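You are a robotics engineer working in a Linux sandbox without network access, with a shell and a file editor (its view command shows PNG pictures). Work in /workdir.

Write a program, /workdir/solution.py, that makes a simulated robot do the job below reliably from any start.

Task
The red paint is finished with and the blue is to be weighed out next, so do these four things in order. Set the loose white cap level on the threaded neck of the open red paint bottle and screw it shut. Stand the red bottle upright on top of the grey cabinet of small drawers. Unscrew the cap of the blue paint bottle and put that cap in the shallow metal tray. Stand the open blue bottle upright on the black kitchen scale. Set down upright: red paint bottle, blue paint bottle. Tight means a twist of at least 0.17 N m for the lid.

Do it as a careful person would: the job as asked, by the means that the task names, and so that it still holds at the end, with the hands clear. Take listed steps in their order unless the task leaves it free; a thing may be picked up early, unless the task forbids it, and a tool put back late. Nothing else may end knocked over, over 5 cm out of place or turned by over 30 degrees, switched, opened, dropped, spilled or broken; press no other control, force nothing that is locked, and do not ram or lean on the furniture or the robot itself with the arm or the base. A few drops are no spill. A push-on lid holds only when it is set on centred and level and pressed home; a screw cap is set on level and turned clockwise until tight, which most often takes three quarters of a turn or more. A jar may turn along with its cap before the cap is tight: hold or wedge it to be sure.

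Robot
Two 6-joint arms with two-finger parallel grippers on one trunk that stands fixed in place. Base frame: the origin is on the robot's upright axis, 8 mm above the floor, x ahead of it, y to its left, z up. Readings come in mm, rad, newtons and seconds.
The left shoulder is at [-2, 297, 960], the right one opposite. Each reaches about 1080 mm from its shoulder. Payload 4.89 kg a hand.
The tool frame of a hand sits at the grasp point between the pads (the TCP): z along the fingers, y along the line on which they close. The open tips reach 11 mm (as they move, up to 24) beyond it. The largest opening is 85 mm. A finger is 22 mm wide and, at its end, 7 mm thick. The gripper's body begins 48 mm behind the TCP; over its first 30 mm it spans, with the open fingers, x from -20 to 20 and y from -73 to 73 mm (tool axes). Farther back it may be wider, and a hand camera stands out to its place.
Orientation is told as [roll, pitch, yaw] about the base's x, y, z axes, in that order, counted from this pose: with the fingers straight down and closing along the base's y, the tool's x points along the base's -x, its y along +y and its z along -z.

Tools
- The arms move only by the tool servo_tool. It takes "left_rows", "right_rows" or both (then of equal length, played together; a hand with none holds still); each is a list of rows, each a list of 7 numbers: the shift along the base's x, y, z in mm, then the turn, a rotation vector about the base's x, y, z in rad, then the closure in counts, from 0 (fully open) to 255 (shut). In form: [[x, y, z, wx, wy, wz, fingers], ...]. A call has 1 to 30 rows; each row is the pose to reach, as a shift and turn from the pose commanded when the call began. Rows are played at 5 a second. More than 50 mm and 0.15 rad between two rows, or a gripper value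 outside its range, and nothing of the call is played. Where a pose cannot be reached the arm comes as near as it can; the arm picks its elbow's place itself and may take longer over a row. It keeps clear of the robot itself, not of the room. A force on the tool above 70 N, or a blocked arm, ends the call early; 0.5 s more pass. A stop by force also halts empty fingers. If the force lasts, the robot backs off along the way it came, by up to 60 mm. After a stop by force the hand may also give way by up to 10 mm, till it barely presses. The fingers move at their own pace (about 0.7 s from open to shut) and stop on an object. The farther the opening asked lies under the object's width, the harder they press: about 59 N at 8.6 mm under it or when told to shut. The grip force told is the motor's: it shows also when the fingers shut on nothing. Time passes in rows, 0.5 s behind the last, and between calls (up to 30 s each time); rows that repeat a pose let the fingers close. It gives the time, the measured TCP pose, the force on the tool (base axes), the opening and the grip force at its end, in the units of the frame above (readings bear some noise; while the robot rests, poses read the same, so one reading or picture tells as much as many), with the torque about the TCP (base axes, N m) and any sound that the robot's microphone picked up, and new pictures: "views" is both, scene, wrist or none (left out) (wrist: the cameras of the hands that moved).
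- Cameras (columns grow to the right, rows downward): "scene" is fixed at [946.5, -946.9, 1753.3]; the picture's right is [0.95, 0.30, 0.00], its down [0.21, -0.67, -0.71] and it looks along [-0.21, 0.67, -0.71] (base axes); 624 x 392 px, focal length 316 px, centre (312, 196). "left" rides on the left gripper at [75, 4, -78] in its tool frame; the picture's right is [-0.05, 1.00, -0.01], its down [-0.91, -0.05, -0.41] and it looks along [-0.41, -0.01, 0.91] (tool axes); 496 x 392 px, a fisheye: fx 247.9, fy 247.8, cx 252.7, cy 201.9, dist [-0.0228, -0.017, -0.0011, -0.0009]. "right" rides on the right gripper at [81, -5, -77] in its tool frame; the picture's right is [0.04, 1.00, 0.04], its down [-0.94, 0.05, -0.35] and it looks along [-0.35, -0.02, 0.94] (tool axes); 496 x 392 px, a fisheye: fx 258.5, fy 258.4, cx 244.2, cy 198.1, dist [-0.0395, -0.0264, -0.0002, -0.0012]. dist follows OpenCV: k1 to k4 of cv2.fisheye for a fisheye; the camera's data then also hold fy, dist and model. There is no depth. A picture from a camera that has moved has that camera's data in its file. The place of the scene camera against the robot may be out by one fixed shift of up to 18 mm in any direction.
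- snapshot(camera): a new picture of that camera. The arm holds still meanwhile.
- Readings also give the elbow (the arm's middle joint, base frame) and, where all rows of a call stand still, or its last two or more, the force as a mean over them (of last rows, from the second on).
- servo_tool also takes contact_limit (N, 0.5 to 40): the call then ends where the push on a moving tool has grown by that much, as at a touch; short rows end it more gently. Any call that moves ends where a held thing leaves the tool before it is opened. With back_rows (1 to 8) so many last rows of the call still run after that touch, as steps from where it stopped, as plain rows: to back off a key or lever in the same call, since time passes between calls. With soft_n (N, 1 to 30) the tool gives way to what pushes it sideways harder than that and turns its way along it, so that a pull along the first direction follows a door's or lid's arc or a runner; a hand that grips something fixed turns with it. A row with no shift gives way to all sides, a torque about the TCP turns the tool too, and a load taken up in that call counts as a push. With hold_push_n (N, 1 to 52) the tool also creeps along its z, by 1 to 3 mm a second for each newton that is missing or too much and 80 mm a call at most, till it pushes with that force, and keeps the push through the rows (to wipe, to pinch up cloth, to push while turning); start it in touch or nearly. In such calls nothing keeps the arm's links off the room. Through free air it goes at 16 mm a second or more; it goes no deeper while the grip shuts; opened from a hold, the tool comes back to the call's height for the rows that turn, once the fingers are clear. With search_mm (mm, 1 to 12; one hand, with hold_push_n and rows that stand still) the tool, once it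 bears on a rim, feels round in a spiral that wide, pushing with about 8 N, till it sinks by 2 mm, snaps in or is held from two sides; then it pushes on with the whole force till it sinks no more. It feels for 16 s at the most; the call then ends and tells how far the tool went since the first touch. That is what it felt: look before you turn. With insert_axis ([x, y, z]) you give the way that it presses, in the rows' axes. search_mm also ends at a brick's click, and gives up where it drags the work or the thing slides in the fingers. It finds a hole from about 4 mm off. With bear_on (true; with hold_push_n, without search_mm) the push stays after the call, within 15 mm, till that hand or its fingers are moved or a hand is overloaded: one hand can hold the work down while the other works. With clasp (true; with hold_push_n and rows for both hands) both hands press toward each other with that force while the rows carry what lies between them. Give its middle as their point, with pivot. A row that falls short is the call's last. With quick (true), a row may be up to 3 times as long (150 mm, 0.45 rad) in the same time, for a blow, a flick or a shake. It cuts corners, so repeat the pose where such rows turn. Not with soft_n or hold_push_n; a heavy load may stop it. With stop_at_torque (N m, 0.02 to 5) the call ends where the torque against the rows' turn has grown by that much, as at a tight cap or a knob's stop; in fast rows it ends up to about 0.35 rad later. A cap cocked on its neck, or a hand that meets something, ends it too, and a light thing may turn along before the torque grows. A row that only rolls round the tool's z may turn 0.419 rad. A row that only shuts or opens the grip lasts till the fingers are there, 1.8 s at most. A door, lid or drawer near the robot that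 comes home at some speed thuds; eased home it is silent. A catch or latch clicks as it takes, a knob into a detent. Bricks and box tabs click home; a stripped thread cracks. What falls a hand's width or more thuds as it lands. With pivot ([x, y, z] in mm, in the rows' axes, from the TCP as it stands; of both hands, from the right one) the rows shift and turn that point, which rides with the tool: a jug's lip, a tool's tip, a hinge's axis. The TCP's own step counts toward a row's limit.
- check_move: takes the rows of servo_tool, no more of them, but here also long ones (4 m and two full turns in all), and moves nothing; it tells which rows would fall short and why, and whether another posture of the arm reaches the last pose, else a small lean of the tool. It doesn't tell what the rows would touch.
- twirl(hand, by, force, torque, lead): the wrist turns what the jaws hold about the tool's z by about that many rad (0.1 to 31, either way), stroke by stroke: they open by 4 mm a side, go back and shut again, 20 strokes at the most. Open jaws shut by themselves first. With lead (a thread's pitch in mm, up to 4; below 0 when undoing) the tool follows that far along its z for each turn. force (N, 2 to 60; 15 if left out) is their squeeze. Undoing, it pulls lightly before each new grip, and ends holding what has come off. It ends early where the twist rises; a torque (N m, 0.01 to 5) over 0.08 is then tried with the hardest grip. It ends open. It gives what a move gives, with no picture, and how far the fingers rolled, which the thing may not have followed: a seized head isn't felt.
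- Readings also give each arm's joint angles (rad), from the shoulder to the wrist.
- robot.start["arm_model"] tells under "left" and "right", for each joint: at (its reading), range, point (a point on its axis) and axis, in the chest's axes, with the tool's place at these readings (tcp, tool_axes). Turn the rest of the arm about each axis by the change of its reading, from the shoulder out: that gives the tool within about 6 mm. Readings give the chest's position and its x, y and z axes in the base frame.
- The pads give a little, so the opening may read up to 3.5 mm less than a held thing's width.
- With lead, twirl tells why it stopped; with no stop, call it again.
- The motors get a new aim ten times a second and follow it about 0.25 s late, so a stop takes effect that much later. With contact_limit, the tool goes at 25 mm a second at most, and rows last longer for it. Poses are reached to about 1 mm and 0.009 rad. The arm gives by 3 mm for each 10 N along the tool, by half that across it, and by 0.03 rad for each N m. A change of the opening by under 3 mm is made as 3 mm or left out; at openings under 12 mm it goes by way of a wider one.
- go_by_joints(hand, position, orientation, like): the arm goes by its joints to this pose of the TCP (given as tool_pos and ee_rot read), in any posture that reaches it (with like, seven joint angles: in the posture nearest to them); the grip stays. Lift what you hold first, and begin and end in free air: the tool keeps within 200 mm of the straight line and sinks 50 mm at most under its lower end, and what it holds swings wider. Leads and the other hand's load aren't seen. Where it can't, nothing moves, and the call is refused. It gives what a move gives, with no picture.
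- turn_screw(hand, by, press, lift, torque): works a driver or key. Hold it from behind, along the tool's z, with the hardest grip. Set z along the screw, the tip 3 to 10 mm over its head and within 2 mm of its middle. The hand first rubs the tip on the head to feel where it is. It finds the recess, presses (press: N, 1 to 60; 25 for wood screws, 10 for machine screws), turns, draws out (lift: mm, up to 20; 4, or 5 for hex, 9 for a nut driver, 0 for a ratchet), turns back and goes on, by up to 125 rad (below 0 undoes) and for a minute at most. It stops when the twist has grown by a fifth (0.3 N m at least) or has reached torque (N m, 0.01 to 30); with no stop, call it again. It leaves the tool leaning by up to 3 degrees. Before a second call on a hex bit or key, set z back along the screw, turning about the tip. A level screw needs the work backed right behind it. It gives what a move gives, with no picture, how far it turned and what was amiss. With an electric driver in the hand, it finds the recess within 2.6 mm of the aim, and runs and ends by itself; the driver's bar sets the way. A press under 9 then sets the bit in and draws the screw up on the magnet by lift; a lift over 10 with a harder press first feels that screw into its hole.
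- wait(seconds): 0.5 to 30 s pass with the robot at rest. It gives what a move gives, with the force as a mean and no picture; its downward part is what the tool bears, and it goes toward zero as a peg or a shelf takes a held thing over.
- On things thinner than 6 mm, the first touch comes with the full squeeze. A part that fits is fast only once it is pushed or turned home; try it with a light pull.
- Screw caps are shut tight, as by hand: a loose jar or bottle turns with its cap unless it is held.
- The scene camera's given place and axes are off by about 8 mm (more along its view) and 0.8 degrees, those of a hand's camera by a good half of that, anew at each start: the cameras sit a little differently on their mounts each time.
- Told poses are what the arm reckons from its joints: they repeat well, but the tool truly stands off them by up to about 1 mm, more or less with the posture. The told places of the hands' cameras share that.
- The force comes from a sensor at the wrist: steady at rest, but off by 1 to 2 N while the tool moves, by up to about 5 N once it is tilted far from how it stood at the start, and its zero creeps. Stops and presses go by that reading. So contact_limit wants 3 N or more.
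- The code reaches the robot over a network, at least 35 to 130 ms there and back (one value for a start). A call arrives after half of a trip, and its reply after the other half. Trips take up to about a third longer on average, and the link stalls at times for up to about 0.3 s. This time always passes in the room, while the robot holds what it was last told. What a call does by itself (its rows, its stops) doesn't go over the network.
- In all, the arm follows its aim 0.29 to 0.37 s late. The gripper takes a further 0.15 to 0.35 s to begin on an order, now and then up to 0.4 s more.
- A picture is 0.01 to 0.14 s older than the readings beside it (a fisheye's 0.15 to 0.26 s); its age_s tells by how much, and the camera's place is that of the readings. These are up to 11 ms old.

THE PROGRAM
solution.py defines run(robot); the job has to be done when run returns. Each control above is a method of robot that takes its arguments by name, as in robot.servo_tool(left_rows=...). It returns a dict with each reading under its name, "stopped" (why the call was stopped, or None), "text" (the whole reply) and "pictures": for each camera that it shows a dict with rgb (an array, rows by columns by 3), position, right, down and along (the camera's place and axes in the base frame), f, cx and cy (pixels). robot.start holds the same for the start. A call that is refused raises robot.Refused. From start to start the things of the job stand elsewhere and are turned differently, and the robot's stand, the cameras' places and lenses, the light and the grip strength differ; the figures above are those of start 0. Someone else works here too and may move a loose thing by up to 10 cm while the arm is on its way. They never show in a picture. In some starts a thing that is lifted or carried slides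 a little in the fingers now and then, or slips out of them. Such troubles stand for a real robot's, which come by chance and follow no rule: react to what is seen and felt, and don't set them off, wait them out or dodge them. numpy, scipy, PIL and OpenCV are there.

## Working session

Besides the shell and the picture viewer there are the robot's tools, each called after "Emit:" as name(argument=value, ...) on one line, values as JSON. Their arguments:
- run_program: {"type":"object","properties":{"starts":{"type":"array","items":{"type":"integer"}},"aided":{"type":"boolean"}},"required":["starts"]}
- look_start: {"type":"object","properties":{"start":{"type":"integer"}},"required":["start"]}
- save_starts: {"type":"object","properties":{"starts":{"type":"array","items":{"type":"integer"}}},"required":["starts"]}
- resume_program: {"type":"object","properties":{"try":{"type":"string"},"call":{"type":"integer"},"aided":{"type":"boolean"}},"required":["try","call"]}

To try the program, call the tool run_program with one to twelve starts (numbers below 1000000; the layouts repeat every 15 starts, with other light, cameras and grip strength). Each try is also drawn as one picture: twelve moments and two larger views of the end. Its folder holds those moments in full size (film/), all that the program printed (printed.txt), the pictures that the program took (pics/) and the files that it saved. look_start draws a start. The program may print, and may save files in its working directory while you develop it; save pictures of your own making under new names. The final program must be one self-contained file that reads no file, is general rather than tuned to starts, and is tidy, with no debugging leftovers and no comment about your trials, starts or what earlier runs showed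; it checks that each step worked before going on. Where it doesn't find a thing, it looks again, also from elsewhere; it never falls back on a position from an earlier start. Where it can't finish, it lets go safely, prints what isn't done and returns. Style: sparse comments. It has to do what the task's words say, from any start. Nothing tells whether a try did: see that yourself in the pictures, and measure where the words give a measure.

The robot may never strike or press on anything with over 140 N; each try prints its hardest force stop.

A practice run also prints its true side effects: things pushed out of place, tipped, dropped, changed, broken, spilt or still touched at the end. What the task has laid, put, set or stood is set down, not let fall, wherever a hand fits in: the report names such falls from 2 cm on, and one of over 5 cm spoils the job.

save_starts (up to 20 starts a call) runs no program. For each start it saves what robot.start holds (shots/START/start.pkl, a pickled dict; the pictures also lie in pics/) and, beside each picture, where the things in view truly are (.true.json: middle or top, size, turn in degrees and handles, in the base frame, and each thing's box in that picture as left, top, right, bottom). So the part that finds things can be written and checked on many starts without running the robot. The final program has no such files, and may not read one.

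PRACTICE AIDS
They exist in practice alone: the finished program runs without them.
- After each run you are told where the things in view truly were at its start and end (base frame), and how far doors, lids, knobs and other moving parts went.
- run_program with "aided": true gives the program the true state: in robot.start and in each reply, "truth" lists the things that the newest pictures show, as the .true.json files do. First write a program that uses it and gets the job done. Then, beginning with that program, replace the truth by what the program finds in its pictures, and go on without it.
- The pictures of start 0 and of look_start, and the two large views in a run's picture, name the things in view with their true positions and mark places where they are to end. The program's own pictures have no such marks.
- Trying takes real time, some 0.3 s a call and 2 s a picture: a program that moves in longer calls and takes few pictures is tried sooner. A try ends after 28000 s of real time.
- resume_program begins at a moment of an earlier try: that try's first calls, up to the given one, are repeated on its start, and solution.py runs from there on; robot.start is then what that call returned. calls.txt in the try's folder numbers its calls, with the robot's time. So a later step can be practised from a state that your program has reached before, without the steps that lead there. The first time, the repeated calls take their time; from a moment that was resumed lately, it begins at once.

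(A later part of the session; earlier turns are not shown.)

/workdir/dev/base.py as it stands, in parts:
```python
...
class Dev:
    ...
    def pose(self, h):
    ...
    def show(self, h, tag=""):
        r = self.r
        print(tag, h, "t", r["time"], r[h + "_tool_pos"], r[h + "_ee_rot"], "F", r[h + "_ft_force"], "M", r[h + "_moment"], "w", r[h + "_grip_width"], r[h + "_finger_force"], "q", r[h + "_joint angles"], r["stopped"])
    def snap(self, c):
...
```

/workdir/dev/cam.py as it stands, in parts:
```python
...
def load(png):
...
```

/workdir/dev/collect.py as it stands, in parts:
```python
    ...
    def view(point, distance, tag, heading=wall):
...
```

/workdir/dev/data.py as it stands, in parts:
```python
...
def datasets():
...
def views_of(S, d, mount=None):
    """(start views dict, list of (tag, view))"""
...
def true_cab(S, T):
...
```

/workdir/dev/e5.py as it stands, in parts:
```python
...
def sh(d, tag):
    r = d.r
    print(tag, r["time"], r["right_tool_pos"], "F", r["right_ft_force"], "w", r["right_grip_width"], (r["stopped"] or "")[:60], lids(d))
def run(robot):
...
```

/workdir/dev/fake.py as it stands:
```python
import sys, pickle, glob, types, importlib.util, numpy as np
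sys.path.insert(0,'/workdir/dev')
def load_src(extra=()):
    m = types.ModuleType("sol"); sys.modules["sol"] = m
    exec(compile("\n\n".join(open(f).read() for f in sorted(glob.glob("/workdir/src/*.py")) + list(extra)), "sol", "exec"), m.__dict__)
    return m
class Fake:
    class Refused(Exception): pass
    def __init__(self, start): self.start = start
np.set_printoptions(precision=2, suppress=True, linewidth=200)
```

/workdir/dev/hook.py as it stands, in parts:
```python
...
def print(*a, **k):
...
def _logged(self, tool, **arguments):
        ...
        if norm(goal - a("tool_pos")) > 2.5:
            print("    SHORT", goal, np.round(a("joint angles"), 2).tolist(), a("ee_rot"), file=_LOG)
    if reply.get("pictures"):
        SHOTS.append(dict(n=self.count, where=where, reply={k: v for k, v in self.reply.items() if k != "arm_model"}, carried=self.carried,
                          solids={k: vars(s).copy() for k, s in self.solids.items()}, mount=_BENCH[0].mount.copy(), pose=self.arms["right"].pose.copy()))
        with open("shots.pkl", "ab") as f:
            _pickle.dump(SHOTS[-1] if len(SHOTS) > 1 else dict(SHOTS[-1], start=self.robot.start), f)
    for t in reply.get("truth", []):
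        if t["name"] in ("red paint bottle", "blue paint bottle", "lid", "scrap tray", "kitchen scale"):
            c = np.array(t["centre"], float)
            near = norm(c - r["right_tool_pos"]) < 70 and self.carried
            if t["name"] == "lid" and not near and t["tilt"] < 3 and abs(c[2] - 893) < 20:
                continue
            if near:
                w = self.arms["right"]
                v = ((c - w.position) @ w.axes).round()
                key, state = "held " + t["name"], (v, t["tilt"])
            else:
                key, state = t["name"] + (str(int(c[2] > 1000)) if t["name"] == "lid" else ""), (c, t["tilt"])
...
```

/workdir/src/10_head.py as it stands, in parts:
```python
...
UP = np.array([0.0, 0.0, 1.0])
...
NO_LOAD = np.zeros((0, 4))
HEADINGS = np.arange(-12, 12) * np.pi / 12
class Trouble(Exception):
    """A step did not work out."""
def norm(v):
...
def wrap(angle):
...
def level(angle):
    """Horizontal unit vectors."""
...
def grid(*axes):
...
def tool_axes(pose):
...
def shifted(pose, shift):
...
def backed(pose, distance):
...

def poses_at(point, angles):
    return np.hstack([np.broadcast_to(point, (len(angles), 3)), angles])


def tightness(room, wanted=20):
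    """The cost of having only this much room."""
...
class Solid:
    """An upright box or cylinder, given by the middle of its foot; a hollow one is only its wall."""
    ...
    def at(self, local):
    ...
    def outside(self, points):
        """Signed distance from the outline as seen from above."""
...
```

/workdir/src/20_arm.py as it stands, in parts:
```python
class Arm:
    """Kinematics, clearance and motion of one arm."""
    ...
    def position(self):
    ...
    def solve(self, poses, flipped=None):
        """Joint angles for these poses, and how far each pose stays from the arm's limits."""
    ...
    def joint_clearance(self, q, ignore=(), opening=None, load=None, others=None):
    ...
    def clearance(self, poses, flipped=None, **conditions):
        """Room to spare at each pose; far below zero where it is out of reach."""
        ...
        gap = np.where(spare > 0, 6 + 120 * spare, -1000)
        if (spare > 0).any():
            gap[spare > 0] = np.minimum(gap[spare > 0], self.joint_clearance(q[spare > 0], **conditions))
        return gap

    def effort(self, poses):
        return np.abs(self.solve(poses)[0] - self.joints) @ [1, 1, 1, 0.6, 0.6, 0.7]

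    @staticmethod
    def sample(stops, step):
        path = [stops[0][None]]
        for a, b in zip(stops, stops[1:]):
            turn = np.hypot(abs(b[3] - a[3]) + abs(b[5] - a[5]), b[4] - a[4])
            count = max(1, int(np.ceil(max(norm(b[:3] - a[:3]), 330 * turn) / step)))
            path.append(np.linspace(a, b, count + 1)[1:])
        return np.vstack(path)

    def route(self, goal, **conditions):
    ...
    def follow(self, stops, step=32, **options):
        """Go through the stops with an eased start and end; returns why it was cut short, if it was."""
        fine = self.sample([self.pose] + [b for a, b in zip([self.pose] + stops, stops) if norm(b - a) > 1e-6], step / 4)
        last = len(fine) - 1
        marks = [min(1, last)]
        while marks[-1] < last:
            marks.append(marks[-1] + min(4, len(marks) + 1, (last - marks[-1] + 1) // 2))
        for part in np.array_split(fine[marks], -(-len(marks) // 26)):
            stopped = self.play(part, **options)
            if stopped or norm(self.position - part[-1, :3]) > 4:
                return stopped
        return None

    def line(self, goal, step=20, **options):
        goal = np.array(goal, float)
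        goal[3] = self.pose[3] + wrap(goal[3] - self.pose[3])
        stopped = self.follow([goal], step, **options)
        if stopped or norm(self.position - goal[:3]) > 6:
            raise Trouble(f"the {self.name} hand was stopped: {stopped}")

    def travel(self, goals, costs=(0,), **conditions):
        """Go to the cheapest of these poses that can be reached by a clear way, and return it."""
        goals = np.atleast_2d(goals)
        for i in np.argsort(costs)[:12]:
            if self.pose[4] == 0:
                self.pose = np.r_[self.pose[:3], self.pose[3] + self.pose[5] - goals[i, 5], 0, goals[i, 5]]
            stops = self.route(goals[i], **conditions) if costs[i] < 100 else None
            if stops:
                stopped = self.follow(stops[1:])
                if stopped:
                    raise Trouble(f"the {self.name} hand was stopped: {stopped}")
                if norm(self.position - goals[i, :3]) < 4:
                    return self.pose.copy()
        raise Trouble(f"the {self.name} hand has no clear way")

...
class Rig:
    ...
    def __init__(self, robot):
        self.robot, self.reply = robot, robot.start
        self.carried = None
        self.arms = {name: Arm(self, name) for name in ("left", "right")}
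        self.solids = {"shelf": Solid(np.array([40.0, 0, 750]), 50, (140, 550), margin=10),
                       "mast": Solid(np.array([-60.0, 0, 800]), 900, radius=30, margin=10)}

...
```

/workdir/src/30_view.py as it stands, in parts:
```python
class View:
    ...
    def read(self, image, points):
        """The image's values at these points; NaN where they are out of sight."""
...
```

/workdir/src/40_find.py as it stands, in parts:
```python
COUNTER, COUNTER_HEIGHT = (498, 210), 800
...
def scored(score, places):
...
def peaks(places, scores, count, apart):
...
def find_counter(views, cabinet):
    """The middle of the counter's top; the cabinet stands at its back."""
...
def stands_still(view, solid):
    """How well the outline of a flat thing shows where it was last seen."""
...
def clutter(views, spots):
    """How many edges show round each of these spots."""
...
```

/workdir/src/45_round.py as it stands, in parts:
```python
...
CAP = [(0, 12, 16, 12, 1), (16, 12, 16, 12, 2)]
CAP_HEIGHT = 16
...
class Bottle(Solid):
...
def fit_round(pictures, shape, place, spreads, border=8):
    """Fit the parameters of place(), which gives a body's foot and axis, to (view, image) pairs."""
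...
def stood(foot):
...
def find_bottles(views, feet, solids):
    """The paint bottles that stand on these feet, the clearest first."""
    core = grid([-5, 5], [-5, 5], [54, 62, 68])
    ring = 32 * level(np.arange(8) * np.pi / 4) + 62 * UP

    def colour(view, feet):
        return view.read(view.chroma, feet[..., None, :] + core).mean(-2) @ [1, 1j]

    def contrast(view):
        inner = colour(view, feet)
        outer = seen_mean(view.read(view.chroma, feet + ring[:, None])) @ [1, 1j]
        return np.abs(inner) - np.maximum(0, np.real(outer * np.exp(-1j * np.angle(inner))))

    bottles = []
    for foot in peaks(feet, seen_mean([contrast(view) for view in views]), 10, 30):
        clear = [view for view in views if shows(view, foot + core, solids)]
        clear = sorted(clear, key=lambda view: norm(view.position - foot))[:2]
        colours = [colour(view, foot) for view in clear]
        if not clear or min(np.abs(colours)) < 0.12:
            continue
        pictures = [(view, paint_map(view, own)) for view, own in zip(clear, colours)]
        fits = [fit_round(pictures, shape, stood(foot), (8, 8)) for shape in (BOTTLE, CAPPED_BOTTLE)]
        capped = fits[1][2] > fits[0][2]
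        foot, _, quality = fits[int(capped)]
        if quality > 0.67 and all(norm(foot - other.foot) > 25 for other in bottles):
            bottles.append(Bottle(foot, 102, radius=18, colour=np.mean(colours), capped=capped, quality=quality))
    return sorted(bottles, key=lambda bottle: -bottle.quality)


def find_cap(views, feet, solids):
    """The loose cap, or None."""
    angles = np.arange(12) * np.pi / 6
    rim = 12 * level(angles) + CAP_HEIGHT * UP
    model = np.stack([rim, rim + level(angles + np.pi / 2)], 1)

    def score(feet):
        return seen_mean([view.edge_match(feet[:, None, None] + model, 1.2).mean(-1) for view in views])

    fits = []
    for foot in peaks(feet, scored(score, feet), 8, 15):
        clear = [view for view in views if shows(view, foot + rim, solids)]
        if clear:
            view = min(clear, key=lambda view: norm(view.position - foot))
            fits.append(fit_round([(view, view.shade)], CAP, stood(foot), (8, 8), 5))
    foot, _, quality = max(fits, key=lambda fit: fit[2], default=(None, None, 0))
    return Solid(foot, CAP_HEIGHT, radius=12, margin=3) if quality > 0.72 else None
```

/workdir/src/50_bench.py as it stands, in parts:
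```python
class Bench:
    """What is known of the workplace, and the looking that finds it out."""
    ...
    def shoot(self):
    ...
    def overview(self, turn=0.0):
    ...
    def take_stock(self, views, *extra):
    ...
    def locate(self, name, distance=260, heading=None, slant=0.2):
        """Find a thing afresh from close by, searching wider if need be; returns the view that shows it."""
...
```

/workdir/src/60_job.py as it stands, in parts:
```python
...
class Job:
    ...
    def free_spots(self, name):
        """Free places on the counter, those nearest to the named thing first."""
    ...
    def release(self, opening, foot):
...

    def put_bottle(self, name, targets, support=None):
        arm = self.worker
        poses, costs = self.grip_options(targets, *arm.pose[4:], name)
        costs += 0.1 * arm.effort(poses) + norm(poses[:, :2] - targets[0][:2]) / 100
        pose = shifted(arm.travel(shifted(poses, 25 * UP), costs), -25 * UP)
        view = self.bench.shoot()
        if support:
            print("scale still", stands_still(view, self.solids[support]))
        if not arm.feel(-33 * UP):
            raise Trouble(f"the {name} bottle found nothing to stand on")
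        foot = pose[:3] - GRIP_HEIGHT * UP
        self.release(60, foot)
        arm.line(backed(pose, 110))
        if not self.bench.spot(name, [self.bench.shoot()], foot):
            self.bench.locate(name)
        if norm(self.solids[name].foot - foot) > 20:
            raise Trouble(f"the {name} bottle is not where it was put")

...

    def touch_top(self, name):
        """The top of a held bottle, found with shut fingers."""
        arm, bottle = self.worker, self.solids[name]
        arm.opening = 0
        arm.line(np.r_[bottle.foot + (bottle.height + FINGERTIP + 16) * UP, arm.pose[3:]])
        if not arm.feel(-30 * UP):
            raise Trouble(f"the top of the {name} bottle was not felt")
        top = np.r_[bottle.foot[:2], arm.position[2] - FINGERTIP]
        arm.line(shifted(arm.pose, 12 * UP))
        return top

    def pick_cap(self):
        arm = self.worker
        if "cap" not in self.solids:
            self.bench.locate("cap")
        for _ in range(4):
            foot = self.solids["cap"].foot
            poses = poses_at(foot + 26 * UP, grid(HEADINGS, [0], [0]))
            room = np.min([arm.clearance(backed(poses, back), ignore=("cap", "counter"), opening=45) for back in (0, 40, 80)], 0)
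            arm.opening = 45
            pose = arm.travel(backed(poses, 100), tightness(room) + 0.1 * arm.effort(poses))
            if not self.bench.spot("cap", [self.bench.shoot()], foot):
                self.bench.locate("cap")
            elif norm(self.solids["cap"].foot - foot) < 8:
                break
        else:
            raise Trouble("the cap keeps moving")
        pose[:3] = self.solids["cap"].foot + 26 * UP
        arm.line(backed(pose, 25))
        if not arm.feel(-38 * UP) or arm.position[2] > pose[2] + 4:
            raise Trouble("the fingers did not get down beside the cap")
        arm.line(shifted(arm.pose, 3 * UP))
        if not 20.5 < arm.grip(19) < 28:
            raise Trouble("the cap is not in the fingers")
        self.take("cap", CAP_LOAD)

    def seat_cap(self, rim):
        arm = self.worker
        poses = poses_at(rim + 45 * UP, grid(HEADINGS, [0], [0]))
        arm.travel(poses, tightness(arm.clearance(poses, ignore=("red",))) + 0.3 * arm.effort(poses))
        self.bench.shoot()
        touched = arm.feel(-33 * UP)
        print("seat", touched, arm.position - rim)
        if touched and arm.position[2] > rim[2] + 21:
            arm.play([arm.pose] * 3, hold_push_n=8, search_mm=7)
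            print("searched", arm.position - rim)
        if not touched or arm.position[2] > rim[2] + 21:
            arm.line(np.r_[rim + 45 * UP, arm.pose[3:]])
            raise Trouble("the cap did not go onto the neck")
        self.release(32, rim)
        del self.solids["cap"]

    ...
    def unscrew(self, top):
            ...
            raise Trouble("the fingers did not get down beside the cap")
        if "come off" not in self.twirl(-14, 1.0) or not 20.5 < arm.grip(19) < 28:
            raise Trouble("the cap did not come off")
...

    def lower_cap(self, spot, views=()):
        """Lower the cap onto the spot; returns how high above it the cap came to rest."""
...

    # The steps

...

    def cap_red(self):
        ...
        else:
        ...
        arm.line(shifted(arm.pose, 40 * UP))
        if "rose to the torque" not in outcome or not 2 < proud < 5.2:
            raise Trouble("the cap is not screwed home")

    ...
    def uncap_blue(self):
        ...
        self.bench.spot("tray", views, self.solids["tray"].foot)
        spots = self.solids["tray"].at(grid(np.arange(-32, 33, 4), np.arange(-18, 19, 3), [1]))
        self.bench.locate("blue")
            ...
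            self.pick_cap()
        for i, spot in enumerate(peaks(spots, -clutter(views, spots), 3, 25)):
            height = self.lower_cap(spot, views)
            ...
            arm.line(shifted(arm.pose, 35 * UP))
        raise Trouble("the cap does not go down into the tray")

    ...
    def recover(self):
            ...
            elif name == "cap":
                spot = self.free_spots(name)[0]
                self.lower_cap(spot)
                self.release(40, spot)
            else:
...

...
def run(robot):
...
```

```bash
cd /workdir/dev; python3 - <<'EOF' 2>&1 | grep -v Warn
from data import *
rows=pickle.load(open("/workdir/tmp/caprows.pkl","rb"))
tr={}
for r in rows:
    if r[0]: tr.setdefault(r[8],[]).append(r[10])
lab=[any(np.linalg.norm(r[10]-p)<14 for p in tr[r[8]]) for r in rows]
print("true with low d4:")
for r,l in zip(rows,lab):
    if l and (r[4]<0.15 or r[6]>0.06): print(np.array(r[1:8]),r[8:])
print("false passing:")
for r,l in zip(rows,lab):
    if not l and r[4]>0.08 and r[6]<0.12: print(np.array(r[1:8]),r[8:])
print("false q>0.72")
k=0
for r,l in zip(rows,lab):
    if not l and r[1]>0.72 and k<12: print(np.array(r[1:8]),r[8:]);k+=1
EOF
```

```text
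true with low d4:
[ 0.85  0.96 -0.17 -0.02  0.05  0.02  0.06] ('016_start1', 21, array([511., -51., 800.]))
[0.87 0.89 0.41 0.46 0.65 0.08 0.26] ('016_start1', 46, array([511., -52., 800.]))
[0.88 0.59 0.07 0.44 0.52 0.09 0.21] ('016_start2', 29, array([ 381., -343.,  805.]))
[0.89 0.98 0.36 0.58 0.66 0.08 0.4 ] ('016_start2', 103, array([ 381., -343.,  805.]))
false passing:
[ 0.55  2.11 -0.5   0.39  1.02  0.11  1.18] ('016_start1', 130, array([ 997., -411.,  818.]))
[ 0.55  2.11 -0.57  0.38  1.    0.1   1.18] ('016_start1', 130, array([ 997., -411.,  818.]))
[ 0.52  1.85 -0.19  0.41  0.86  0.11  1.  ] ('016_start1', 132, array([ 999., -425.,  818.]))
[0.53 1.24 0.05 0.22 0.43 0.05 0.28] ('016_start1', 141, array([ 720., -341.,  800.]))
[ 0.55  2.11 -0.36  0.13  1.14  0.08  1.18] ('016_start1', 157, array([ 997., -411.,  818.]))
[ 0.55  2.11 -0.44  0.19  1.08  0.1   1.17] ('016_start1', 157, array([ 997., -411.,  818.]))
[ 0.54  1.86 -0.26  0.43  0.87  0.06  1.02] ('016_start1', 159, array([ 999., -424.,  818.]))
[0.56 1.24 0.   0.24 0.39 0.05 0.26] ('016_start1', 168, array([ 720., -343.,  800.]))
[0.55 1.24 0.02 0.2  0.36 0.05 0.27] ('016_start1', 168, array([ 720., -342.,  800.]))
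[0.51 0.88 0.02 0.77 1.02 0.01 1.01] ('016_start1', 188, array([ 971., -452.,  818.]))
[0.55 1.23 0.04 0.23 0.4  0.05 0.26] ('016_start1', 195, array([ 720., -341.,  800.]))
[ 0.54  2.11 -0.06  0.42  1.09  0.07  1.19] ('016_start1', 211, array([ 997., -411.,  818.]))
[0.55 1.85 0.01 0.47 0.86 0.11 1.01] ('016_start1', 213, array([ 999., -425.,  818.]))
[0.55 1.24 0.02 0.26 0.4  0.05 0.27] ('016_start1', 222, array([ 719., -343.,  800.]))
[0.56 1.24 0.03 0.26 0.39 0.05 0.27] ('016_start1', 222, array([ 719., -343.,  800.]))
[ 0.56  2.11 -0.13  0.29  1.16  0.08  1.18] ('016_start1', 238, array([ 997., -412.,  818.]))
[ 0.57  2.11 -0.25  0.19  1.08  0.1   1.18] ('016_start1', 238, array([ 997., -411.,  818.]))
[0.65 0.93 0.12 0.29 0.33 0.03 0.5 ] ('016_start2', 49, array([ 395., -236.,  805.]))
[0.68 0.92 0.15 0.27 0.39 0.02 0.56] ('016_start2', 57, array([ 395., -236.,  805.]))
[0.68 0.93 0.13 0.28 0.38 0.02 0.58] ('016_start2', 61, array([ 395., -236.,  805.]))
[0.55 0.93 0.04 0.11 0.18 0.05 0.43] ('016_start2', 61, array([ 334., -295.,  805.]))
[ 0.51  1.96 -0.12  0.41  1.08  0.06  1.2 ] ('016_start2', 71, array([ 451., -809.,  823.]))
[ 0.59  1.99 -0.26  0.72  0.99  0.06  1.2 ] ('016_start2', 71, array([ 491., -819.,  823.]))
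[ 0.55  2.   -0.4   0.45  1.01  0.08  0.88] ('016_start2', 73, array([ 490., -831.,  823.]))
[0.85 3.38 0.12 0.14 0.17 0.   0.3 ] ('016_start2', 131, array([ 699., -954.,  805.]))
[0.59 1.19 0.01 0.1  0.17 0.03 0.26] ('016_start2', 180, array([  372., -1039.,   805.]))
[0.81 1.74 0.16 0.23 0.48 0.06 1.13] ('016_start2', 186, array([ 434., -799.,  823.]))
[0.54 1.74 0.18 0.22 0.47 0.04 1.38] ('016_start2', 186, array([ 438., -797.,  823.]))
[0.76 2.31 0.06 0.09 0.3  0.1  1.01] ('016_start2', 190, array([ 482., -701.,  823.]))
[0.85 2.5  0.18 0.29 0.47 0.01 0.49] ('016_start2', 190, array([ 755., -800.,  805.]))
[ 0.55  2.34 -0.14  0.3   1.01  0.05  1.05] ('016_start2', 190, array([ 495., -822.,  823.]))
[ 0.55  2.36 -0.21  0.64  0.96  0.1   1.  ] ('016_start2', 190, array([ 454., -811.,  823.]))
[ 0.56  1.81 -0.08  0.23  0.67  0.11  1.09] ('016_start3', 19, array([ 943., -387.,  807.]))
[ 0.6   2.84 -0.15  0.27  0.54  0.09  1.11] ('016_start3', 56, array([ 945., -380.,  807.]))
[ 0.63  2.85 -0.19  0.23  0.63  0.1   1.11] ('016_start3', 56, array([ 921., -410.,  807.]))
[ 0.61  2.07 -0.06  0.47  0.79  0.04  1.11] ('016_start3', 58, array([ 954., -390.,  807.]))
[ 0.64  2.03 -0.08  0.2   0.83  0.06  1.18] ('016_start3', 58, array([ 928., -422.,  807.]))
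[ 0.64  1.93 -0.05  0.21  0.72  0.05  0.98] ('016_start3', 60, array([ 961., -401.,  807.]))
[ 0.61  2.84 -0.06  0.31  0.59  0.07  1.13] ('016_start3', 68, array([ 945., -380.,  807.]))
[ 0.62  2.85 -0.22  0.19  0.68  0.1   1.13] ('016_start3', 68, array([ 921., -410.,  807.]))
[ 0.63  2.07 -0.05  0.4   0.77  0.06  1.12] ('016_start3', 70, array([ 954., -391.,  807.]))
[ 0.71  2.04 -0.13  0.26  0.85  0.09  1.15] ('016_start3', 70, array([ 929., -422.,  807.]))
[ 0.65  1.92 -0.1   0.25  0.74  0.05  0.98] ('016_start3', 72, array([ 961., -401.,  807.]))
[ 0.62  2.84 -0.13  0.22  0.63  0.08  1.11] ('016_start3', 78, array([ 945., -380.,  807.]))
[ 0.65  2.85 -0.22  0.21  0.67  0.1   1.12] ('016_start3', 78, array([ 921., -410.,  807.]))
[0.62 2.07 0.   0.45 0.72 0.04 1.13] ('016_start3', 80, array([ 954., -390.,  807.]))
[ 0.69  2.03 -0.09  0.21  0.8   0.08  1.16] ('016_start3', 80, array([ 928., -423.,  807.]))
[ 0.65  1.93 -0.02  0.28  0.73  0.05  0.99] ('016_start3', 82, array([ 961., -401.,  807.]))
[ 0.6   2.84 -0.16  0.27  0.55  0.08  1.11] ('016_start3', 88, array([ 944., -380.,  807.]))
[ 0.65  2.85 -0.19  0.29  0.64  0.1   1.1 ] ('016_start3', 88, array([ 921., -409.,  807.]))
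[ 0.62  2.07 -0.01  0.45  0.73  0.04  1.11] ('016_start3', 90, array([ 954., -390.,  807.]))
[ 0.7   2.04 -0.09  0.24  0.83  0.09  1.16] ('016_start3', 90, array([ 929., -422.,  807.]))
[0.65 1.93 0.   0.28 0.73 0.04 0.98] ('016_start3', 92, array([ 961., -400.,  807.]))
[ 0.6   2.84 -0.13  0.3   0.64  0.08  1.12] ('016_start3', 98, array([ 944., -380.,  807.]))
[ 0.65  2.85 -0.2   0.35  0.64  0.1   1.11] ('016_start3', 98, array([ 921., -410.,  807.]))
[ 0.61  2.07 -0.01  0.45  0.66  0.04  1.12] ('016_start3', 100, array([ 954., -390.,  807.]))
[ 0.7   2.04 -0.12  0.25  0.87  0.1   1.15] ('016_start3', 100, array([ 929., -422.,  807.]))
[ 0.64  1.93 -0.03  0.28  0.75  0.05  0.99] ('016_start3', 102, array([ 961., -401.,  807.]))
false q>0.72
[ 0.75  2.22 -0.87 -0.82 -0.76  0.03 -1.12] ('016_start1', 21, array([1020., -187.,  800.]))
[ 0.75  2.22 -0.85 -0.81 -0.74  0.03 -1.12] ('016_start1', 21, array([1020., -187.,  800.]))
[ 0.75  2.22 -0.85 -0.81 -0.74  0.03 -1.12] ('016_start1', 21, array([1020., -187.,  800.]))
[0.79 1.17 0.   0.03 0.27 0.03 0.95] ('016_start1', 84, array([ 939., -281.,  818.]))
[ 0.75  2.41 -0.76 -0.41 -0.14  0.03 -1.17] ('016_start1', 93, array([1213., -369.,  800.]))
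[ 0.75  2.41 -0.57 -0.41 -0.24  0.02 -1.17] ('016_start1', 93, array([1214., -369.,  800.]))
[ 0.74  2.41 -0.55 -0.41 -0.24  0.02 -1.17] ('016_start1', 93, array([1214., -369.,  800.]))
[ 0.77  2.7  -0.8  -0.68 -0.56  0.03 -1.15] ('016_start1', 97, array([1226., -373.,  800.]))
[ 0.77  2.7  -0.8  -0.68 -0.56  0.03 -1.15] ('016_start1', 97, array([1226., -373.,  800.]))
[ 0.78  2.7  -0.96 -0.8  -0.49  0.03 -1.16] ('016_start1', 97, array([1227., -372.,  800.]))
[ 0.72  2.7  -0.97 -0.79 -0.66  0.12 -1.1 ] ('016_start1', 138, array([1236., -371.,  800.]))
[ 0.74  2.34 -0.74 -0.66 -0.48  0.12 -0.88] ('016_start1', 138, array([1151., -293.,  800.]))
```

```bash
cd /workdir/dev; cat > sim.py <<'EOF'
"""Kinematic stand-in for planning tests: perception by truth, contacts by known heights."""
import sys, time, traceback, io, contextlib
from data import *
from scipy.spatial.transform import Rotation
S=load_src(); UP=S.UP; norm=S.norm
D=datasets()
class World:
    class Refused(Exception): pass
    def __init__(self,n,seed):
        d=D[n]; T=d["truth"]; self.start=dict(d["start"]); self.rows=0; self.calls=0; self.carry=[]; self.mingap=(99,)
        rng=np.random.default_rng(seed); self.rng=rng
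        cab=true_cab(S,T); self.z=z=cab.foot[2]; self.cab=cab
        c=lambda k: np.r_[T[k]["centre"][:2],z]
        self.th={}
        for k in T:
            if k.endswith("paint bottle"):
                self.th[k.split()[0]]=S.Bottle(c(k),102,radius=18,colour=1+0j,capped=not k.startswith("red"))
        if "violet" not in self.th and n in(0,3,4,8,14,11,6): pass
        self.th["cap"]=S.Solid(c("lid0"),16,radius=12,margin=3)
        self.th["scale"]=S.Solid(c("kitchen scale"),18,S.SCALE,np.radians(T["kitchen scale"]["yaw"]))
        self.th["tray"]=S.Solid(c("scrap tray"),22,S.TRAY,np.radians(T["scrap tray"]["yaw"]),margin=3,hollow=True)
        first,vs=views_of(S,d); views=[v for tag,v in vs if tag.startswith("survey")]
        top=S.find_counter(views,cab)
        self.counter=S.Solid(top[:3]-800*UP,800,S.COUNTER,top[3],margin=0)
        self.moved=None
        if seed:
            for name in ("red","blue","cap"):
                self.shove(name,30,0)
            self.moved=["red","blue","cap","tray","scale"][seed%5]; self.shove(self.moved,100,50)
    def shove(self,name,hi,lo):
        s=self.th[name]; r=s.radius or max(s.half)
        for _ in range(200):
            f=s.foot+self.rng.uniform(lo,hi)*S.level(self.rng.uniform(0,7))
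            pts=f[None] if s.radius else S.replace(s,foot=f).at(S.grid([-s.half[0],0,s.half[0]],[-s.half[1],0,s.half[1]],[0]))
            if self.counter.outside(pts).max()<-s.radius-15 and all(o.outside(pts).min()>s.radius+15 and S.replace(s,foot=f).outside(o.foot)>o.radius+15 for k,o in [*self.th.items(),("c",self.cab)] if k!=name):
                s.foot=f; return
    def set(self,arm,pose,opening=None):
        q,sp=arm.solve(pose[None]); n=arm.name
        r={n+"_tool_pos":pose[:3].tolist(),n+"_ee_rot":Rotation.from_matrix(S.tool_axes(pose)@S.DOWN).as_euler("xyz").tolist(),n+"_joint angles":np.insert(q[0],2,0).tolist()}
        arm.rig.reply={**arm.rig.reply,**r}
        arm.pose,arm.aim,arm.aim_axes=pose.copy(),pose[:3].copy(),S.tool_axes(pose)
W=None
def near(arm):
    for k,s in W.th.items():
        if s.radius and norm((s.foot-arm.position)[:2])<(6 if k!=arm.rig.carried else 1e9) and -5<arm.position[2]-s.foot[2]<(118 if getattr(s,"capped",0) else 90 if s.height>50 else 40) or k==arm.rig.carried and arm.name=="right": return k
def play(self,poses,**o):
    poses=np.array(poses); W.rows+=len(poses); W.calls+=1
    q,sp=self.solve(poses)
    if sp.min()<-0.04: print("   LIMIT",self.name,round(sp.min(),2),[f.name for f in traceback.extract_stack()[-5:-1]])
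    if len(poses)>1 and np.abs(np.diff(q,axis=0)).max()>1: print("   JUMP",self.name,[f.name for f in traceback.extract_stack()[-5:-1]])
    c=self.rig.carried if self.name=="right" else None
    if c: W.carry.append((len(poses),poses[:,2].max()-W.z,W.counter.outside(poses[:,:3]).max()))
    W.set(self,poses[-1]); k=near(self); w=self.opening
    if k: w=max(w,34.5 if k!="cap" and self.position[2]-W.th[k].foot[2]<90 or c in("red","blue") else 23.6)
    if c: w=max(self.opening,23.6 if c=="cap" else 34.5)
    self.rig.reply.update({self.name+"_grip_width":w,self.name+"_finger_force":20.*(w>self.opening)})
    if c and c in W.th: W.th[c].foot=self.position-(S.tool_axes(self.pose)[:,2]*-26 if c=="cap" else 66*UP)
def feel(self,shift,force=4):
    who=traceback.extract_stack()[-2].name; goal=S.shifted(self.pose,shift); z=None
    if who=="touch_top":
        b=min((s for s in W.th.values() if isinstance(s,S.Bottle)),key=lambda s:norm((s.foot-self.position)[:2])); z=b.foot[2]+99.7+3.7*b.capped+23.5
    if who=="pick_cap": z=W.z+23.5
    if who=="seat_cap": z=W.z+99.7+15.2
    if who=="put_bottle": z=self.pose[2]-25
    if who=="lower_cap": z=W.z+1+26*np.cos(self.pose[4])+12*np.sin(self.pose[4])
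    if z is not None: assert goal[2]<z<self.pose[2],(who,goal[2],z,self.pose[2]); goal[2]=z
    play(self,np.linspace(self.pose,goal,10)[1:]); return z is not None
def flip_to(self,pose): self.flipped=True; W.set(self,pose)
def twirl(self,by,torque):
    arm=self.worker; k=min(("red","blue"),key=lambda k:norm((W.th[k].foot-arm.position)[:2]))
    W.th[k].capped=by>0
    hs=S.poses_at(arm.pose[:3],S.grid(S.HEADINGS,[0],[0])); ok=arm.solve(hs)[1]>0
    W.set(arm,hs[W.rng.choice(np.nonzero(ok)[0])])
    if by>0: W.th.pop("cap",None); return "rose to the torque"
    W.th["cap"]=S.Solid(W.th[k].foot+88*UP,16,radius=12,margin=3); return "come off"
def spot(self,name,views,middle=None):
    names=[k for k,s in W.th.items() if isinstance(s,S.Bottle) and k!=self.rig.carried] if name not in("scale","tray","cap") else [name]
    for k in names:
        if k in W.th: self.solids[k]=S.replace(W.th[k])
    return name in W.th
def furnish(self,margin):
    c=W.counter
    self.solids.update(cabinet=S.Solid(W.cab.foot,300,np.add(S.CABINET,5),W.cab.yaw,margin=margin),counter=c,wall=S.Solid(c.at([0,S.COUNTER[1]+500,0]),3000,(3000,500),c.yaw,margin=margin+15))
def explore(self):
    self.overview(); furnish(self,10); self.take_stock([], "cap")
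    for turn, slant, distance in ((-1.4, 0, 280), (0, 0.7, 250), (1.4, 0, 280), (0.3, 0.3, 220)):
        self.locate("cap", distance, W.counter.yaw+np.pi/2 + turn, slant)
S.Arm.play,S.Arm.feel,S.Arm.flip_to,S.Job.twirl=play,feel,flip_to,twirl
S.Bench.spot,S.Bench.explore=spot,explore
S.Bench.find_furniture=lambda self:furnish(self,45)
S.Bench.shoot=lambda self:"view"
S.clutter=lambda views,spots:1+0.1*np.sin(spots[:,0]/9+W.z)*np.cos(spots[:,1]/7)
S.stands_still=lambda *a:1
exec(open("/workdir/dev/sim_patch.py").read())
def one(a):
    global W
    n,seed=a; W=World(n,seed); out=io.StringIO(); t=time.time()
    with contextlib.redirect_stdout(out):
        try: S.run(W)
        except Exception: print("CRASH",traceback.format_exc()[-600:])
    lines=[l for l in out.getvalue().split("\n") if ": " in l or "LIMIT" in l or "JUMP" in l or "CRASH" in l or "Error" in l or "line" in l]
    c=np.array(W.carry or [(0,0,0)])
    return f"{n} seed {seed} {W.moved or ''} rows {W.rows} carry {c[:,0].sum():.0f} out {c[:,2].max():.0f} cpu {time.time()-t:.0f} "+" | ".join(dict.fromkeys(l[:110] for l in lines))[:420], not lines
if __name__=="__main__":
    from multiprocessing import Pool
    ns=list(D) if sys.argv[1]=="all" else [int(x) for x in sys.argv[1].split(",")]
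    seeds=[int(x) for x in sys.argv[2].split(",")]
    with Pool(2) as p: res=p.map(one,[(n,s and s+1000*n) for s in seeds for n in ns],1)
    for r,ok in res:
        if not ok or len(sys.argv)>3: print(r)
    print(sum(ok for _,ok in res),"of",len(res),"clean")
EOF
touch sim_patch.py; export OMP_NUM_THREADS=1 OPENBLAS_NUM_THREADS=1; time python3 sim.py all 0 v
```

```text
0 seed 0  rows 810 carry 148 out -11 cpu 4 
1 seed 0  rows 1552 carry 204 out 11 cpu 11 uncap_blue: the right hand has no clear way | Not done: putting the blue bottle's cap in the tray; standing the blue bottle on the scale
2 seed 0  rows 892 carry 172 out -78 cpu 7 
3 seed 0  rows 877 carry 171 out 17 cpu 5 
4 seed 0  rows 1176 carry 103 out -44 cpu 10 uncap_blue: the left hand has no clear way | Not done: putting the blue bottle's cap in the tray; standing the blue bottle on the scale
5 seed 0  rows 911 carry 198 out -75 cpu 8 
6 seed 0  rows 828 carry 159 out 36 cpu 5 
7 seed 0  rows 866 carry 160 out -69 cpu 7 
8 seed 0  rows 866 carry 170 out -19 cpu 6    LIMIT right -0.15 ['attempt', 'uncap_blue', 'line', 'follow'] |    LIMIT right -0.05 ['locate', 'look_at', 'travel', 'follow']
9 seed 0  rows 1084 carry 165 out 12 cpu 7 uncap_blue: the right hand has no clear way | recovering: the right hand has no clear way | Not done: putting the blue bottle's cap in the tray; standing the blue bottle on the scale
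10 seed 0  rows 912 carry 157 out -69 cpu 6 
11 seed 0  rows 833 carry 148 out -16 cpu 5 
13 seed 0  rows 967 carry 173 out -71 cpu 6 
14 seed 0  rows 1185 carry 104 out -16 cpu 9 uncap_blue: the left hand has no clear way | Not done: putting the blue bottle's cap in the tray; standing the blue bottle on the scale
9 of 14 clean
real	0m55.951s
user	1m41.771s
sys	0m1.003s
```

```bash
cd /workdir/dev; export OMP_NUM_THREADS=1; cat > dbg.py <<'EOF'
import sim, sys
from sim import *
_tr=S.Arm.travel; count=[0]
def why(arm,pose,**c):
    q,sp=arm.solve(pose[None]); out={"spare":round(float(sp[0]),2)}
    keep=dict(arm.rig.solids)
    for k in keep:
        ign=tuple(x for x in keep if x!=k)
        g=arm.joint_clearance(q,ignore=ign,others=(np.zeros((0,3)),[]))[0]
        if g<20: out[k]=round(float(g))
    out["self"]=round(float(arm.joint_clearance(q,ignore=tuple(keep),others=(np.zeros((0,3)),[]))[0])); out["partner"]=round(float(arm.joint_clearance(q,ignore=tuple(keep))[0]))
    return out, q[0]
def travel(self,goals,costs=(0,),**c):
    try: return _tr(self,goals,costs,**c)
    except S.Trouble:
        count[0]+=1
        if count[0]<=int(sys.argv[3]):
            goals=np.atleast_2d(goals); o=np.argsort(costs)[:3]
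            sys.stderr.write(f"FAIL {[f.name for f in traceback.extract_stack()[-4:-1]]} from {self.pose} {why(self,self.pose)}\n")
            for i in o: sys.stderr.write(f"   cost {costs[i]:.1f} {goals[i]} {why(self,goals[i])}\n")
            sys.stderr.write("   "+" ".join(f"{k}{s.foot[:2].round()}" for k,s in self.rig.solids.items())+"\n")
        raise
S.Arm.travel=travel
print(sim.one((int(sys.argv[1]),int(sys.argv[2])))[0])
EOF
python3 dbg.py 4 0 1; python3 dbg.py 14 0 1; python3 dbg.py 9 0 2; python3 -c "
from data import *
print(datasets()[0]['start']['arm_model']['right']['range'])"
```

```text
4 seed 0  rows 1176 carry 103 out -44 cpu 9 uncap_blue: the left hand has no clear way | Not done: putting the blue bottle's cap in the tray; standing the blue bottle on the scale
14 seed 0  rows 1185 carry 104 out -16 cpu 10 uncap_blue: the left hand has no clear way | Not done: putting the blue bottle's cap in the tray; standing the blue bottle on the scale
9 seed 0  rows 1084 carry 165 out 12 cpu 7 uncap_blue: the right hand has no clear way | recovering: the right hand has no clear way | Not done: putting the blue bottle's cap in the tray; standing the blue bottle on the scale
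[[-2.96706, 2.96706], [-1.65806, 1.95477], [0.0, 0.0], [0.03491, 2.86234], [-1.15192, 4.76475], [-2.96706, 2.96706], [-3.05433, 3.05433]]FAIL ['attempt', 'uncap_blue', 'hold'] from [ 390.    440.   1150.      0.7     0.9     3.14] ({'spare': 0.17, 'self': 29, 'partner': 29}, array([-0.18, -0.39,  1.91, -0.79, -1.97,  0.34]))
   cost 0.2 [ 615.04 -222.25  859.2    -0.52    1.51    3.14] ({'spare': 0.67, 'counter': 9, 'self': 35, 'partner': 35}, array([ 0.77,  0.87,  1.43,  0.67, -1.82,  0.02]))
   cost 0.2 [ 608.06 -239.1   859.2    -0.26    1.51    3.14] ({'spare': 0.51, 'shelf': 20, 'mast': 20, 'cabinet': 20, 'counter': 9, 'wall': 20, 'scale': 20, 'tray': 20, 'red': 20, 'blue': 20, 'green': 20, 'orange': 20, 'sand': 20, 'self': 20, 'partner': 20}, array([ 0.89,  0.97,  1.23,  0.55, -2.19,  0.04]))
   cost 1000.2 [ 626.15 -207.78  859.2    -0.79    1.51    3.14] ({'spare': 0.69, 'cabinet': -20, 'counter': 9, 'self': 49, 'partner': 49}, array([ 0.63,  0.83,  1.51,  0.71, -1.42, -0.01]))
   shelf[40.  0.] mast[-60.   0.] cabinet[761.  -9.] counter[ 827. -281.] wall[1375.  171.] scale[ 854. -431.] tray[1002. -655.] red[753. -15.] blue[ 676. -257.] green[1195. -488.] orange[1105. -368.] sand[1058. -319.]
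FAIL ['attempt', 'uncap_blue', 'hold'] from [ 390.    440.   1150.      0.7     0.9     3.14] ({'spare': 0.17, 'self': 29, 'partner': 29}, array([-0.18, -0.39,  1.91, -0.79, -1.97,  0.34]))
   cost 0.2 [ 534.02 -138.58  863.2    -0.52    1.51    3.14] ({'spare': 0.67, 'counter': 9, 'self': 35, 'partner': 35}, array([ 0.76,  0.68,  1.83,  0.87, -1.81,  0.01]))
   cost 0.2 [ 527.04 -155.43  863.2    -0.26    1.51    3.14] ({'spare': 0.5, 'shelf': 18, 'mast': 18, 'cabinet': 18, 'counter': 9, 'wall': 18, 'scale': 18, 'tray': 18, 'red': 18, 'blue': 18, 'green': 18, 'orange': 18, 'sand': 18, 'self': 18, 'partner': 18}, array([ 0.9 ,  0.76,  1.65,  0.76, -2.21,  0.04]))
   cost 1000.2 [ 545.13 -124.11  863.2    -0.79    1.51    3.14] ({'spare': 0.68, 'cabinet': 15, 'counter': 9, 'self': 50, 'partner': 50}, array([ 0.59,  0.64,  1.9 ,  0.91, -1.38, -0.01]))
   shelf[40.  0.] mast[-60.   0.] cabinet[720.  39.] counter[ 778. -237.] wall[1328.  211.] scale[ 772. -352.] tray[1036. -586.] red[712.  33.] blue[ 595. -174.] green[1145. -389.] orange[1060. -287.] sand[1013. -241.]
FAIL ['attempt', 'uncap_blue', 'lower_cap'] from [ 620.73 -128.99  937.4    -0.26    0.      1.05] ({'spare': 0.7, 'blue': -7, 'self': 43, 'partner': 13}, array([ 0.26,  0.4 ,  1.63,  2.03,  1.57, -0.52]))
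   cost 1000.9 [1128.34 -504.9   880.     -3.14    0.     -2.62] ({'spare': -0.15, 'counter': 19, 'scale': -7, 'self': 43, 'partner': 43}, array([-0.2 ,  1.4 ,  0.  ,  1.4 ,  1.57, -0.73]))
   cost 1000.9 [1128.34 -504.9   880.     -1.57    0.      2.09] ({'spare': -0.15, 'counter': 19, 'scale': -7, 'self': 43, 'partner': 43}, array([-0.2 ,  1.4 ,  0.  ,  1.4 ,  1.57, -0.73]))
   cost 1000.9 [1128.34 -504.9   880.      0.52    0.      0.  ] ({'spare': -0.15, 'counter': 19, 'scale': -7, 'self': 43, 'partner': 43}, array([-0.2 ,  1.4 ,  0.  ,  1.4 ,  1.57, -0.73]))
   shelf[40.  0.] mast[-60.   0.] cabinet[796.  48.] counter[ 875. -224.] wall[1405.  249.] scale[ 925. -412.] tray[1133. -535.] red[789.  41.] blue[ 621. -129.] green[1272. -429.] orange[1183. -330.] sand[1122. -285.] violet[1077. -239.] cap[ 621. -129.]
FAIL ['attempt', 'recover', 'lower_cap'] from [ 620.73 -128.99  937.4     3.4     0.     -2.62] ({'spare': 0.7, 'blue': -7, 'self': 43, 'partner': 13}, array([ 0.26,  0.4 ,  1.63,  2.03,  1.57, -0.52]))
   cost 1000.1 [624.79 -58.4  879.     1.83   0.    -1.05] ({'spare': 0.7, 'blue': 15, 'self': 43, 'partner': -14}, array([ 0.37,  0.55,  1.57,  2.11,  1.57, -0.42]))
   cost 1000.1 [624.79 -58.4  879.     0.79   0.     0.  ] ({'spare': 0.7, 'blue': 15, 'self': 43, 'partner': -14}, array([ 0.37,  0.55,  1.57,  2.11,  1.57, -0.42]))
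   cost 1000.1 [624.79 -58.4  879.     0.26   0.     0.52] ({'spare': 0.7, 'blue': 15, 'self': 43, 'partner': -14}, array([ 0.37,  0.55,  1.57,  2.11,  1.57, -0.42]))
   shelf[40.  0.] mast[-60.   0.] cabinet[796.  48.] counter[ 875. -224.] wall[1405.  249.] scale[ 925. -412.] tray[1133. -535.] red[789.  41.] blue[ 621. -129.] green[1272. -429.] orange[1183. -330.] sand[1122. -285.] violet[1077. -239.] cap[ 621. -129.]
```

```bash
cd /workdir; python3 - <<'EOF'
import re
def sub(f, a, b, n=1):
    s=open(f).read(); assert s.count(a)>=1, (f,a); open(f,'w').write(s.replace(a,b) if n==0 else s.replace(a,b,n))
def cut(f, a, b, new):
    s=open(f).read(); i=s.index(a); j=s.index(b,i); open(f,'w').write(s[:i]+new+s[j:])
sub('src/10_head.py','from scipy.spatial.transform','from scipy.sparse import coo_matrix, csgraph\nfrom scipy.spatial.transform')
sub('src/10_head.py','''def poses_at(''','''def change(start, end):
    """The shortest change from one pose to another."""
    difference = end - start
    difference[..., 3:] = wrap(difference[..., 3:])
    return difference


def span(difference):
    """The size of a change of pose, as a length."""
    heading, lean, roll = np.moveaxis(difference[..., 3:], -1, 0)
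    return np.maximum(norm(difference[..., :3]), 280 * np.hypot(np.abs(heading) + np.abs(roll), lean))


def poses_at(''')
cut('src/20_arm.py','    @staticmethod\n    def sample','    def play(','''    def waypoints(self, ends, count):
        """Free poses above, behind and round about the two ends of a way."""
        random = self.rig.random
        cloud = ends[0] + random.uniform(-0.3, 1.3, (count, 1)).clip(0, 1) * change(*ends)
        scatter = [150, 150, 0, 2, 0 if self.load.size else 0.4, 0]
        cloud += random.normal(0, scatter, (count, 6)) * random.uniform(0, 1, (count, 1))
        cloud[:, 2] += random.exponential(90, count)
        heights = np.r_[ends[:, 2].max() + np.array([0, 30, 70, 140]), ends[:, 2].min() + np.array([30, 70, 140])]
        exits = [shifted(end, (z - end[2]) * UP) for end in ends for z in heights if z > end[2] + 1]
        nodes = np.vstack([*exits, backed(ends, 40), backed(ends, 100), cloud])
        return nodes[self.clearance(nodes) > 0]

    def leg_costs(self, starts, changes, ends):
        """Straight legs cost their length, and more where they are cramped or take a load high or off the counter."""
        counts = (span(changes) // 14).astype(int) + 2
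        firsts, leg = np.cumsum(counts) - counts, np.repeat(np.arange(len(counts)), counts)
        poses = starts[leg] + changes[leg] * ((np.arange(len(leg)) - firsts[leg]) / (counts - 1)[leg])[:, None]
        q, spare = self.solve(poses)
        jumps = np.r_[False, (np.abs(np.diff(q, axis=0)).max(1) > 0.45) & (np.diff(leg) == 0)]
        blocked = np.maximum.reduceat(jumps | (spare < min(0, spare[0] - 0.01)), firsts)
        gap, open_ = np.zeros(len(poses)), ~blocked[leg]
        end_gaps = self.joint_clearance(self.solve(ends)[0])
        if open_.any():
            gap[open_] = self.joint_clearance(q[open_])
        away = span(change(ends[:, None], poses[None]))
        blocked |= np.maximum.reduceat(gap < np.minimum(0, max(end_gaps[0], -30) - 2 + away[0] / 28), firsts)
        rate = 1 + 0.4 * np.maximum(0, np.minimum(25, (end_gaps[:, None] + 0.3 * away).min(0)) - gap)
        if self.load.size:
            counter = self.rig.solids["counter"]
            rate += counter.distance(poses[:, :3]) / 200 + np.clip(counter.outside(poses[:, :3]) / 25 + 3, 0, 4)
        return np.where(blocked, np.inf, np.add.reduceat(rate, firsts) / counts * (span(changes) + 30))

    def route(self, goal):
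        """The cheapest clear way to the goal through a cloud of waypoints, or None."""
        ends = np.array([self.pose, goal])
        for count in (0, 100, 400):
            nodes = np.vstack([ends, self.waypoints(ends, count)]) if count else ends
            nearest = np.argsort(span(change(nodes[:, None], nodes[None])), 1)[:, 1:7]
            pairs = np.unique(np.sort([(i, j) for i, row in enumerate(nearest) for j in (0, 1, *row) if j != i]), axis=0)
            changes = change(nodes[pairs[:, 0]], nodes[pairs[:, 1]])
            costs = self.leg_costs(nodes[pairs[:, 0]], changes, ends)
            graph = coo_matrix((costs, pairs.T), (len(nodes),) * 2)
            totals, onward = csgraph.dijkstra(graph, directed=False, indices=1, return_predecessors=True)
            if totals[0] < (np.inf if count else 1.3 * span(changes[0]) + 80):
                stops, node = [self.pose], 0
                while node != 1:
                    node = onward[node]
                    stops.append(stops[-1] + change(stops[-1], nodes[node]))
                return stops[1:]
        return None

''')
sub('src/20_arm.py','''        fine = self.sample([self.pose] + [b for a, b in zip([self.pose] + stops, stops) if norm(b - a) > 1e-6], step / 4)
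''','''        fine = np.vstack([self.pose] + [np.linspace(a, b, int(4 * span(b - a) / step) + 2)[1:]
                                        for a, b in zip([self.pose] + stops, stops)])
''')
sub('src/20_arm.py','''        goal = np.array(goal, float)
        goal[3] = self.pose[3] + wrap(goal[3] - self.pose[3])
        stopped = self.follow([goal], step, **options)''','''        stopped = self.follow([self.pose + change(self.pose, goal)], step, **options)''')
sub('src/20_arm.py','def travel(self, goals, costs=(0,), **conditions):','def travel(self, goals, costs=(0,)):')
sub('src/20_arm.py','np.argsort(costs)[:12]','np.argsort(costs)[:8]')
sub('src/20_arm.py','self.route(goals[i], **conditions)','self.route(goals[i])')
sub('src/20_arm.py','self.follow(stops[1:])','self.follow(stops)')
sub('src/20_arm.py','''        self.carried = None
''','''        self.carried = None
        self.random = np.random.default_rng(0)
''')
cut('src/60_job.py','    def lower_cap(','    # The steps','''    def lower_cap(self, spots, busy=lambda spots: np.zeros(len(spots))):
        """Lower the cap onto the best of the spots; returns the spot, and how high above it the cap came to rest."""
        arm, options = self.worker, []
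        for lean in np.arange(0, 1.25, 0.15):
            angles = grid(HEADINGS, [lean], HEADINGS[::2] if lean else [0])
            places = np.repeat(spots, len(angles), 0)
            poses = backed(np.c_[places + 12 * np.sin(lean) * UP, np.tile(angles, (len(spots), 1))], 26)
            room = np.min([arm.clearance(shifted(poses, z * UP), opening=31, load=NO_LOAD) for z in (2, 20, 45)], 0)
            places, poses, room = places[room > 0], poses[room > 0], room[room > 0]
            if len(poses):
                fingers = sum(busy(places + side * tool_axes(poses)[:, :, 1] * [1, 1, 0]) for side in (-18, 18))
                options.append((places, poses, tightness(room, 8) + 3 * lean + 0.1 * arm.effort(poses) + busy(places) + fingers / 4))
                if options[-1][2].min() < 3 * lean + 2:
                    break
        if not options:
            raise Trouble("the place for the cap is out of reach")
        places, poses, costs = (np.concatenate(part) for part in zip(*options))
        chosen = norm(change(poses, shifted(arm.travel(shifted(poses, 45 * UP), costs), -45 * UP))).argmin()
        if self.solids["tray"].outside(spots[0]) < 0:
            print("tray still", stands_still(self.bench.shoot(), self.solids["tray"]))
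        if not arm.feel(-55 * UP):
            raise Trouble("the cap found nothing to lie on")
        return places[chosen], arm.position[2] - poses[chosen, 2]

''')
cut('src/60_job.py','        for i, spot in enumerate(peaks(spots','        raise Trouble("the cap does not go','''        usual = clutter(views, spots).mean()
        for allowed in (5, 5, 15):
            spot, height = self.lower_cap(spots, lambda spots: 1.5 * clutter(views, spots) / usual)
            print("tray at", height, arm.pose[3:])
            if height < allowed:
                self.release(31, spot)
                del self.solids["cap"]
                arm.line(shifted(arm.pose, (45 - height) * UP))
                self.bench.shoot()
                return
            arm.line(shifted(arm.pose, (45 - height) * UP))
            spots = spots[norm(spots - spot) > 18]
''')
sub('src/60_job.py','grid(np.arange(-32, 33, 4), np.arange(-18, 19, 3), [1])','grid(np.arange(-36, 37, 12), np.arange(-18, 19, 12), [1])')
sub('src/60_job.py','''                spot = self.free_spots(name)[0]
                self.lower_cap(spot)
                self.release(40, spot)''','''                self.release(40, self.lower_cap(self.free_spots(name)[:40:4])[0])''')
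sub('src/45_round.py','''    fits = []
    for foot in peaks(feet, scored(score, feet), 8, 15):''','''    best, best_margin = None, 0
    for foot in peaks(feet, scored(score, feet), 8, 15):''')
cut('src/45_round.py','            fits.append(fit_round','XXXX' if 0 else 'else None','''            foot, _, quality = fit_round([(view, view.shade)], CAP, stood(foot), (8, 8), 5)
            inner, outer = (view.read(view.shade, foot + rim * [k, k, 1]).mean(-1) for k in (0.7, 1.3))
            contrast = np.median(np.nan_to_num(inner - outer))
            margin = quality - 0.6 - 0.27 * min(contrast, 1)
            if contrast > 0 and margin > best_margin:
                best, best_margin = Solid(foot, CAP_HEIGHT, radius=12, margin=3), margin
    return best#''')
sub('src/45_round.py','#else None','')
EOF
cd dev; export OMP_NUM_THREADS=1 OPENBLAS_NUM_THREADS=1; time python3 sim.py all 0 v
```

```text
0 seed 0  rows 774 carry 141 out -81 cpu 15 
1 seed 0  rows 914 carry 178 out -57 cpu 15    LIMIT right -0.09 ['locate', 'look_at', 'travel', 'follow'] |    JUMP right ['locate', 'look_at', 'travel', 'follow']
2 seed 0  rows 861 carry 172 out -78 cpu 38 
3 seed 0  rows 846 carry 168 out -58 cpu 20 
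4 seed 0  rows 820 carry 158 out -76 cpu 21 
5 seed 0  rows 875 carry 182 out -52 cpu 39 
6 seed 0  rows 781 carry 150 out -45 cpu 16 
7 seed 0  rows 844 carry 159 out -69 cpu 35 
8 seed 0  rows 828 carry 163 out -37 cpu 21 
9 seed 0  rows 917 carry 188 out -82 cpu 17 
10 seed 0  rows 855 carry 153 out -71 cpu 35 
11 seed 0  rows 785 carry 135 out -59 cpu 16 
13 seed 0  rows 907 carry 174 out -71 cpu 31 
14 seed 0  rows 826 carry 162 out -52 cpu 19 
13 of 14 clean
real	2m54.258s
user	5m32.073s
sys	0m6.159s
```

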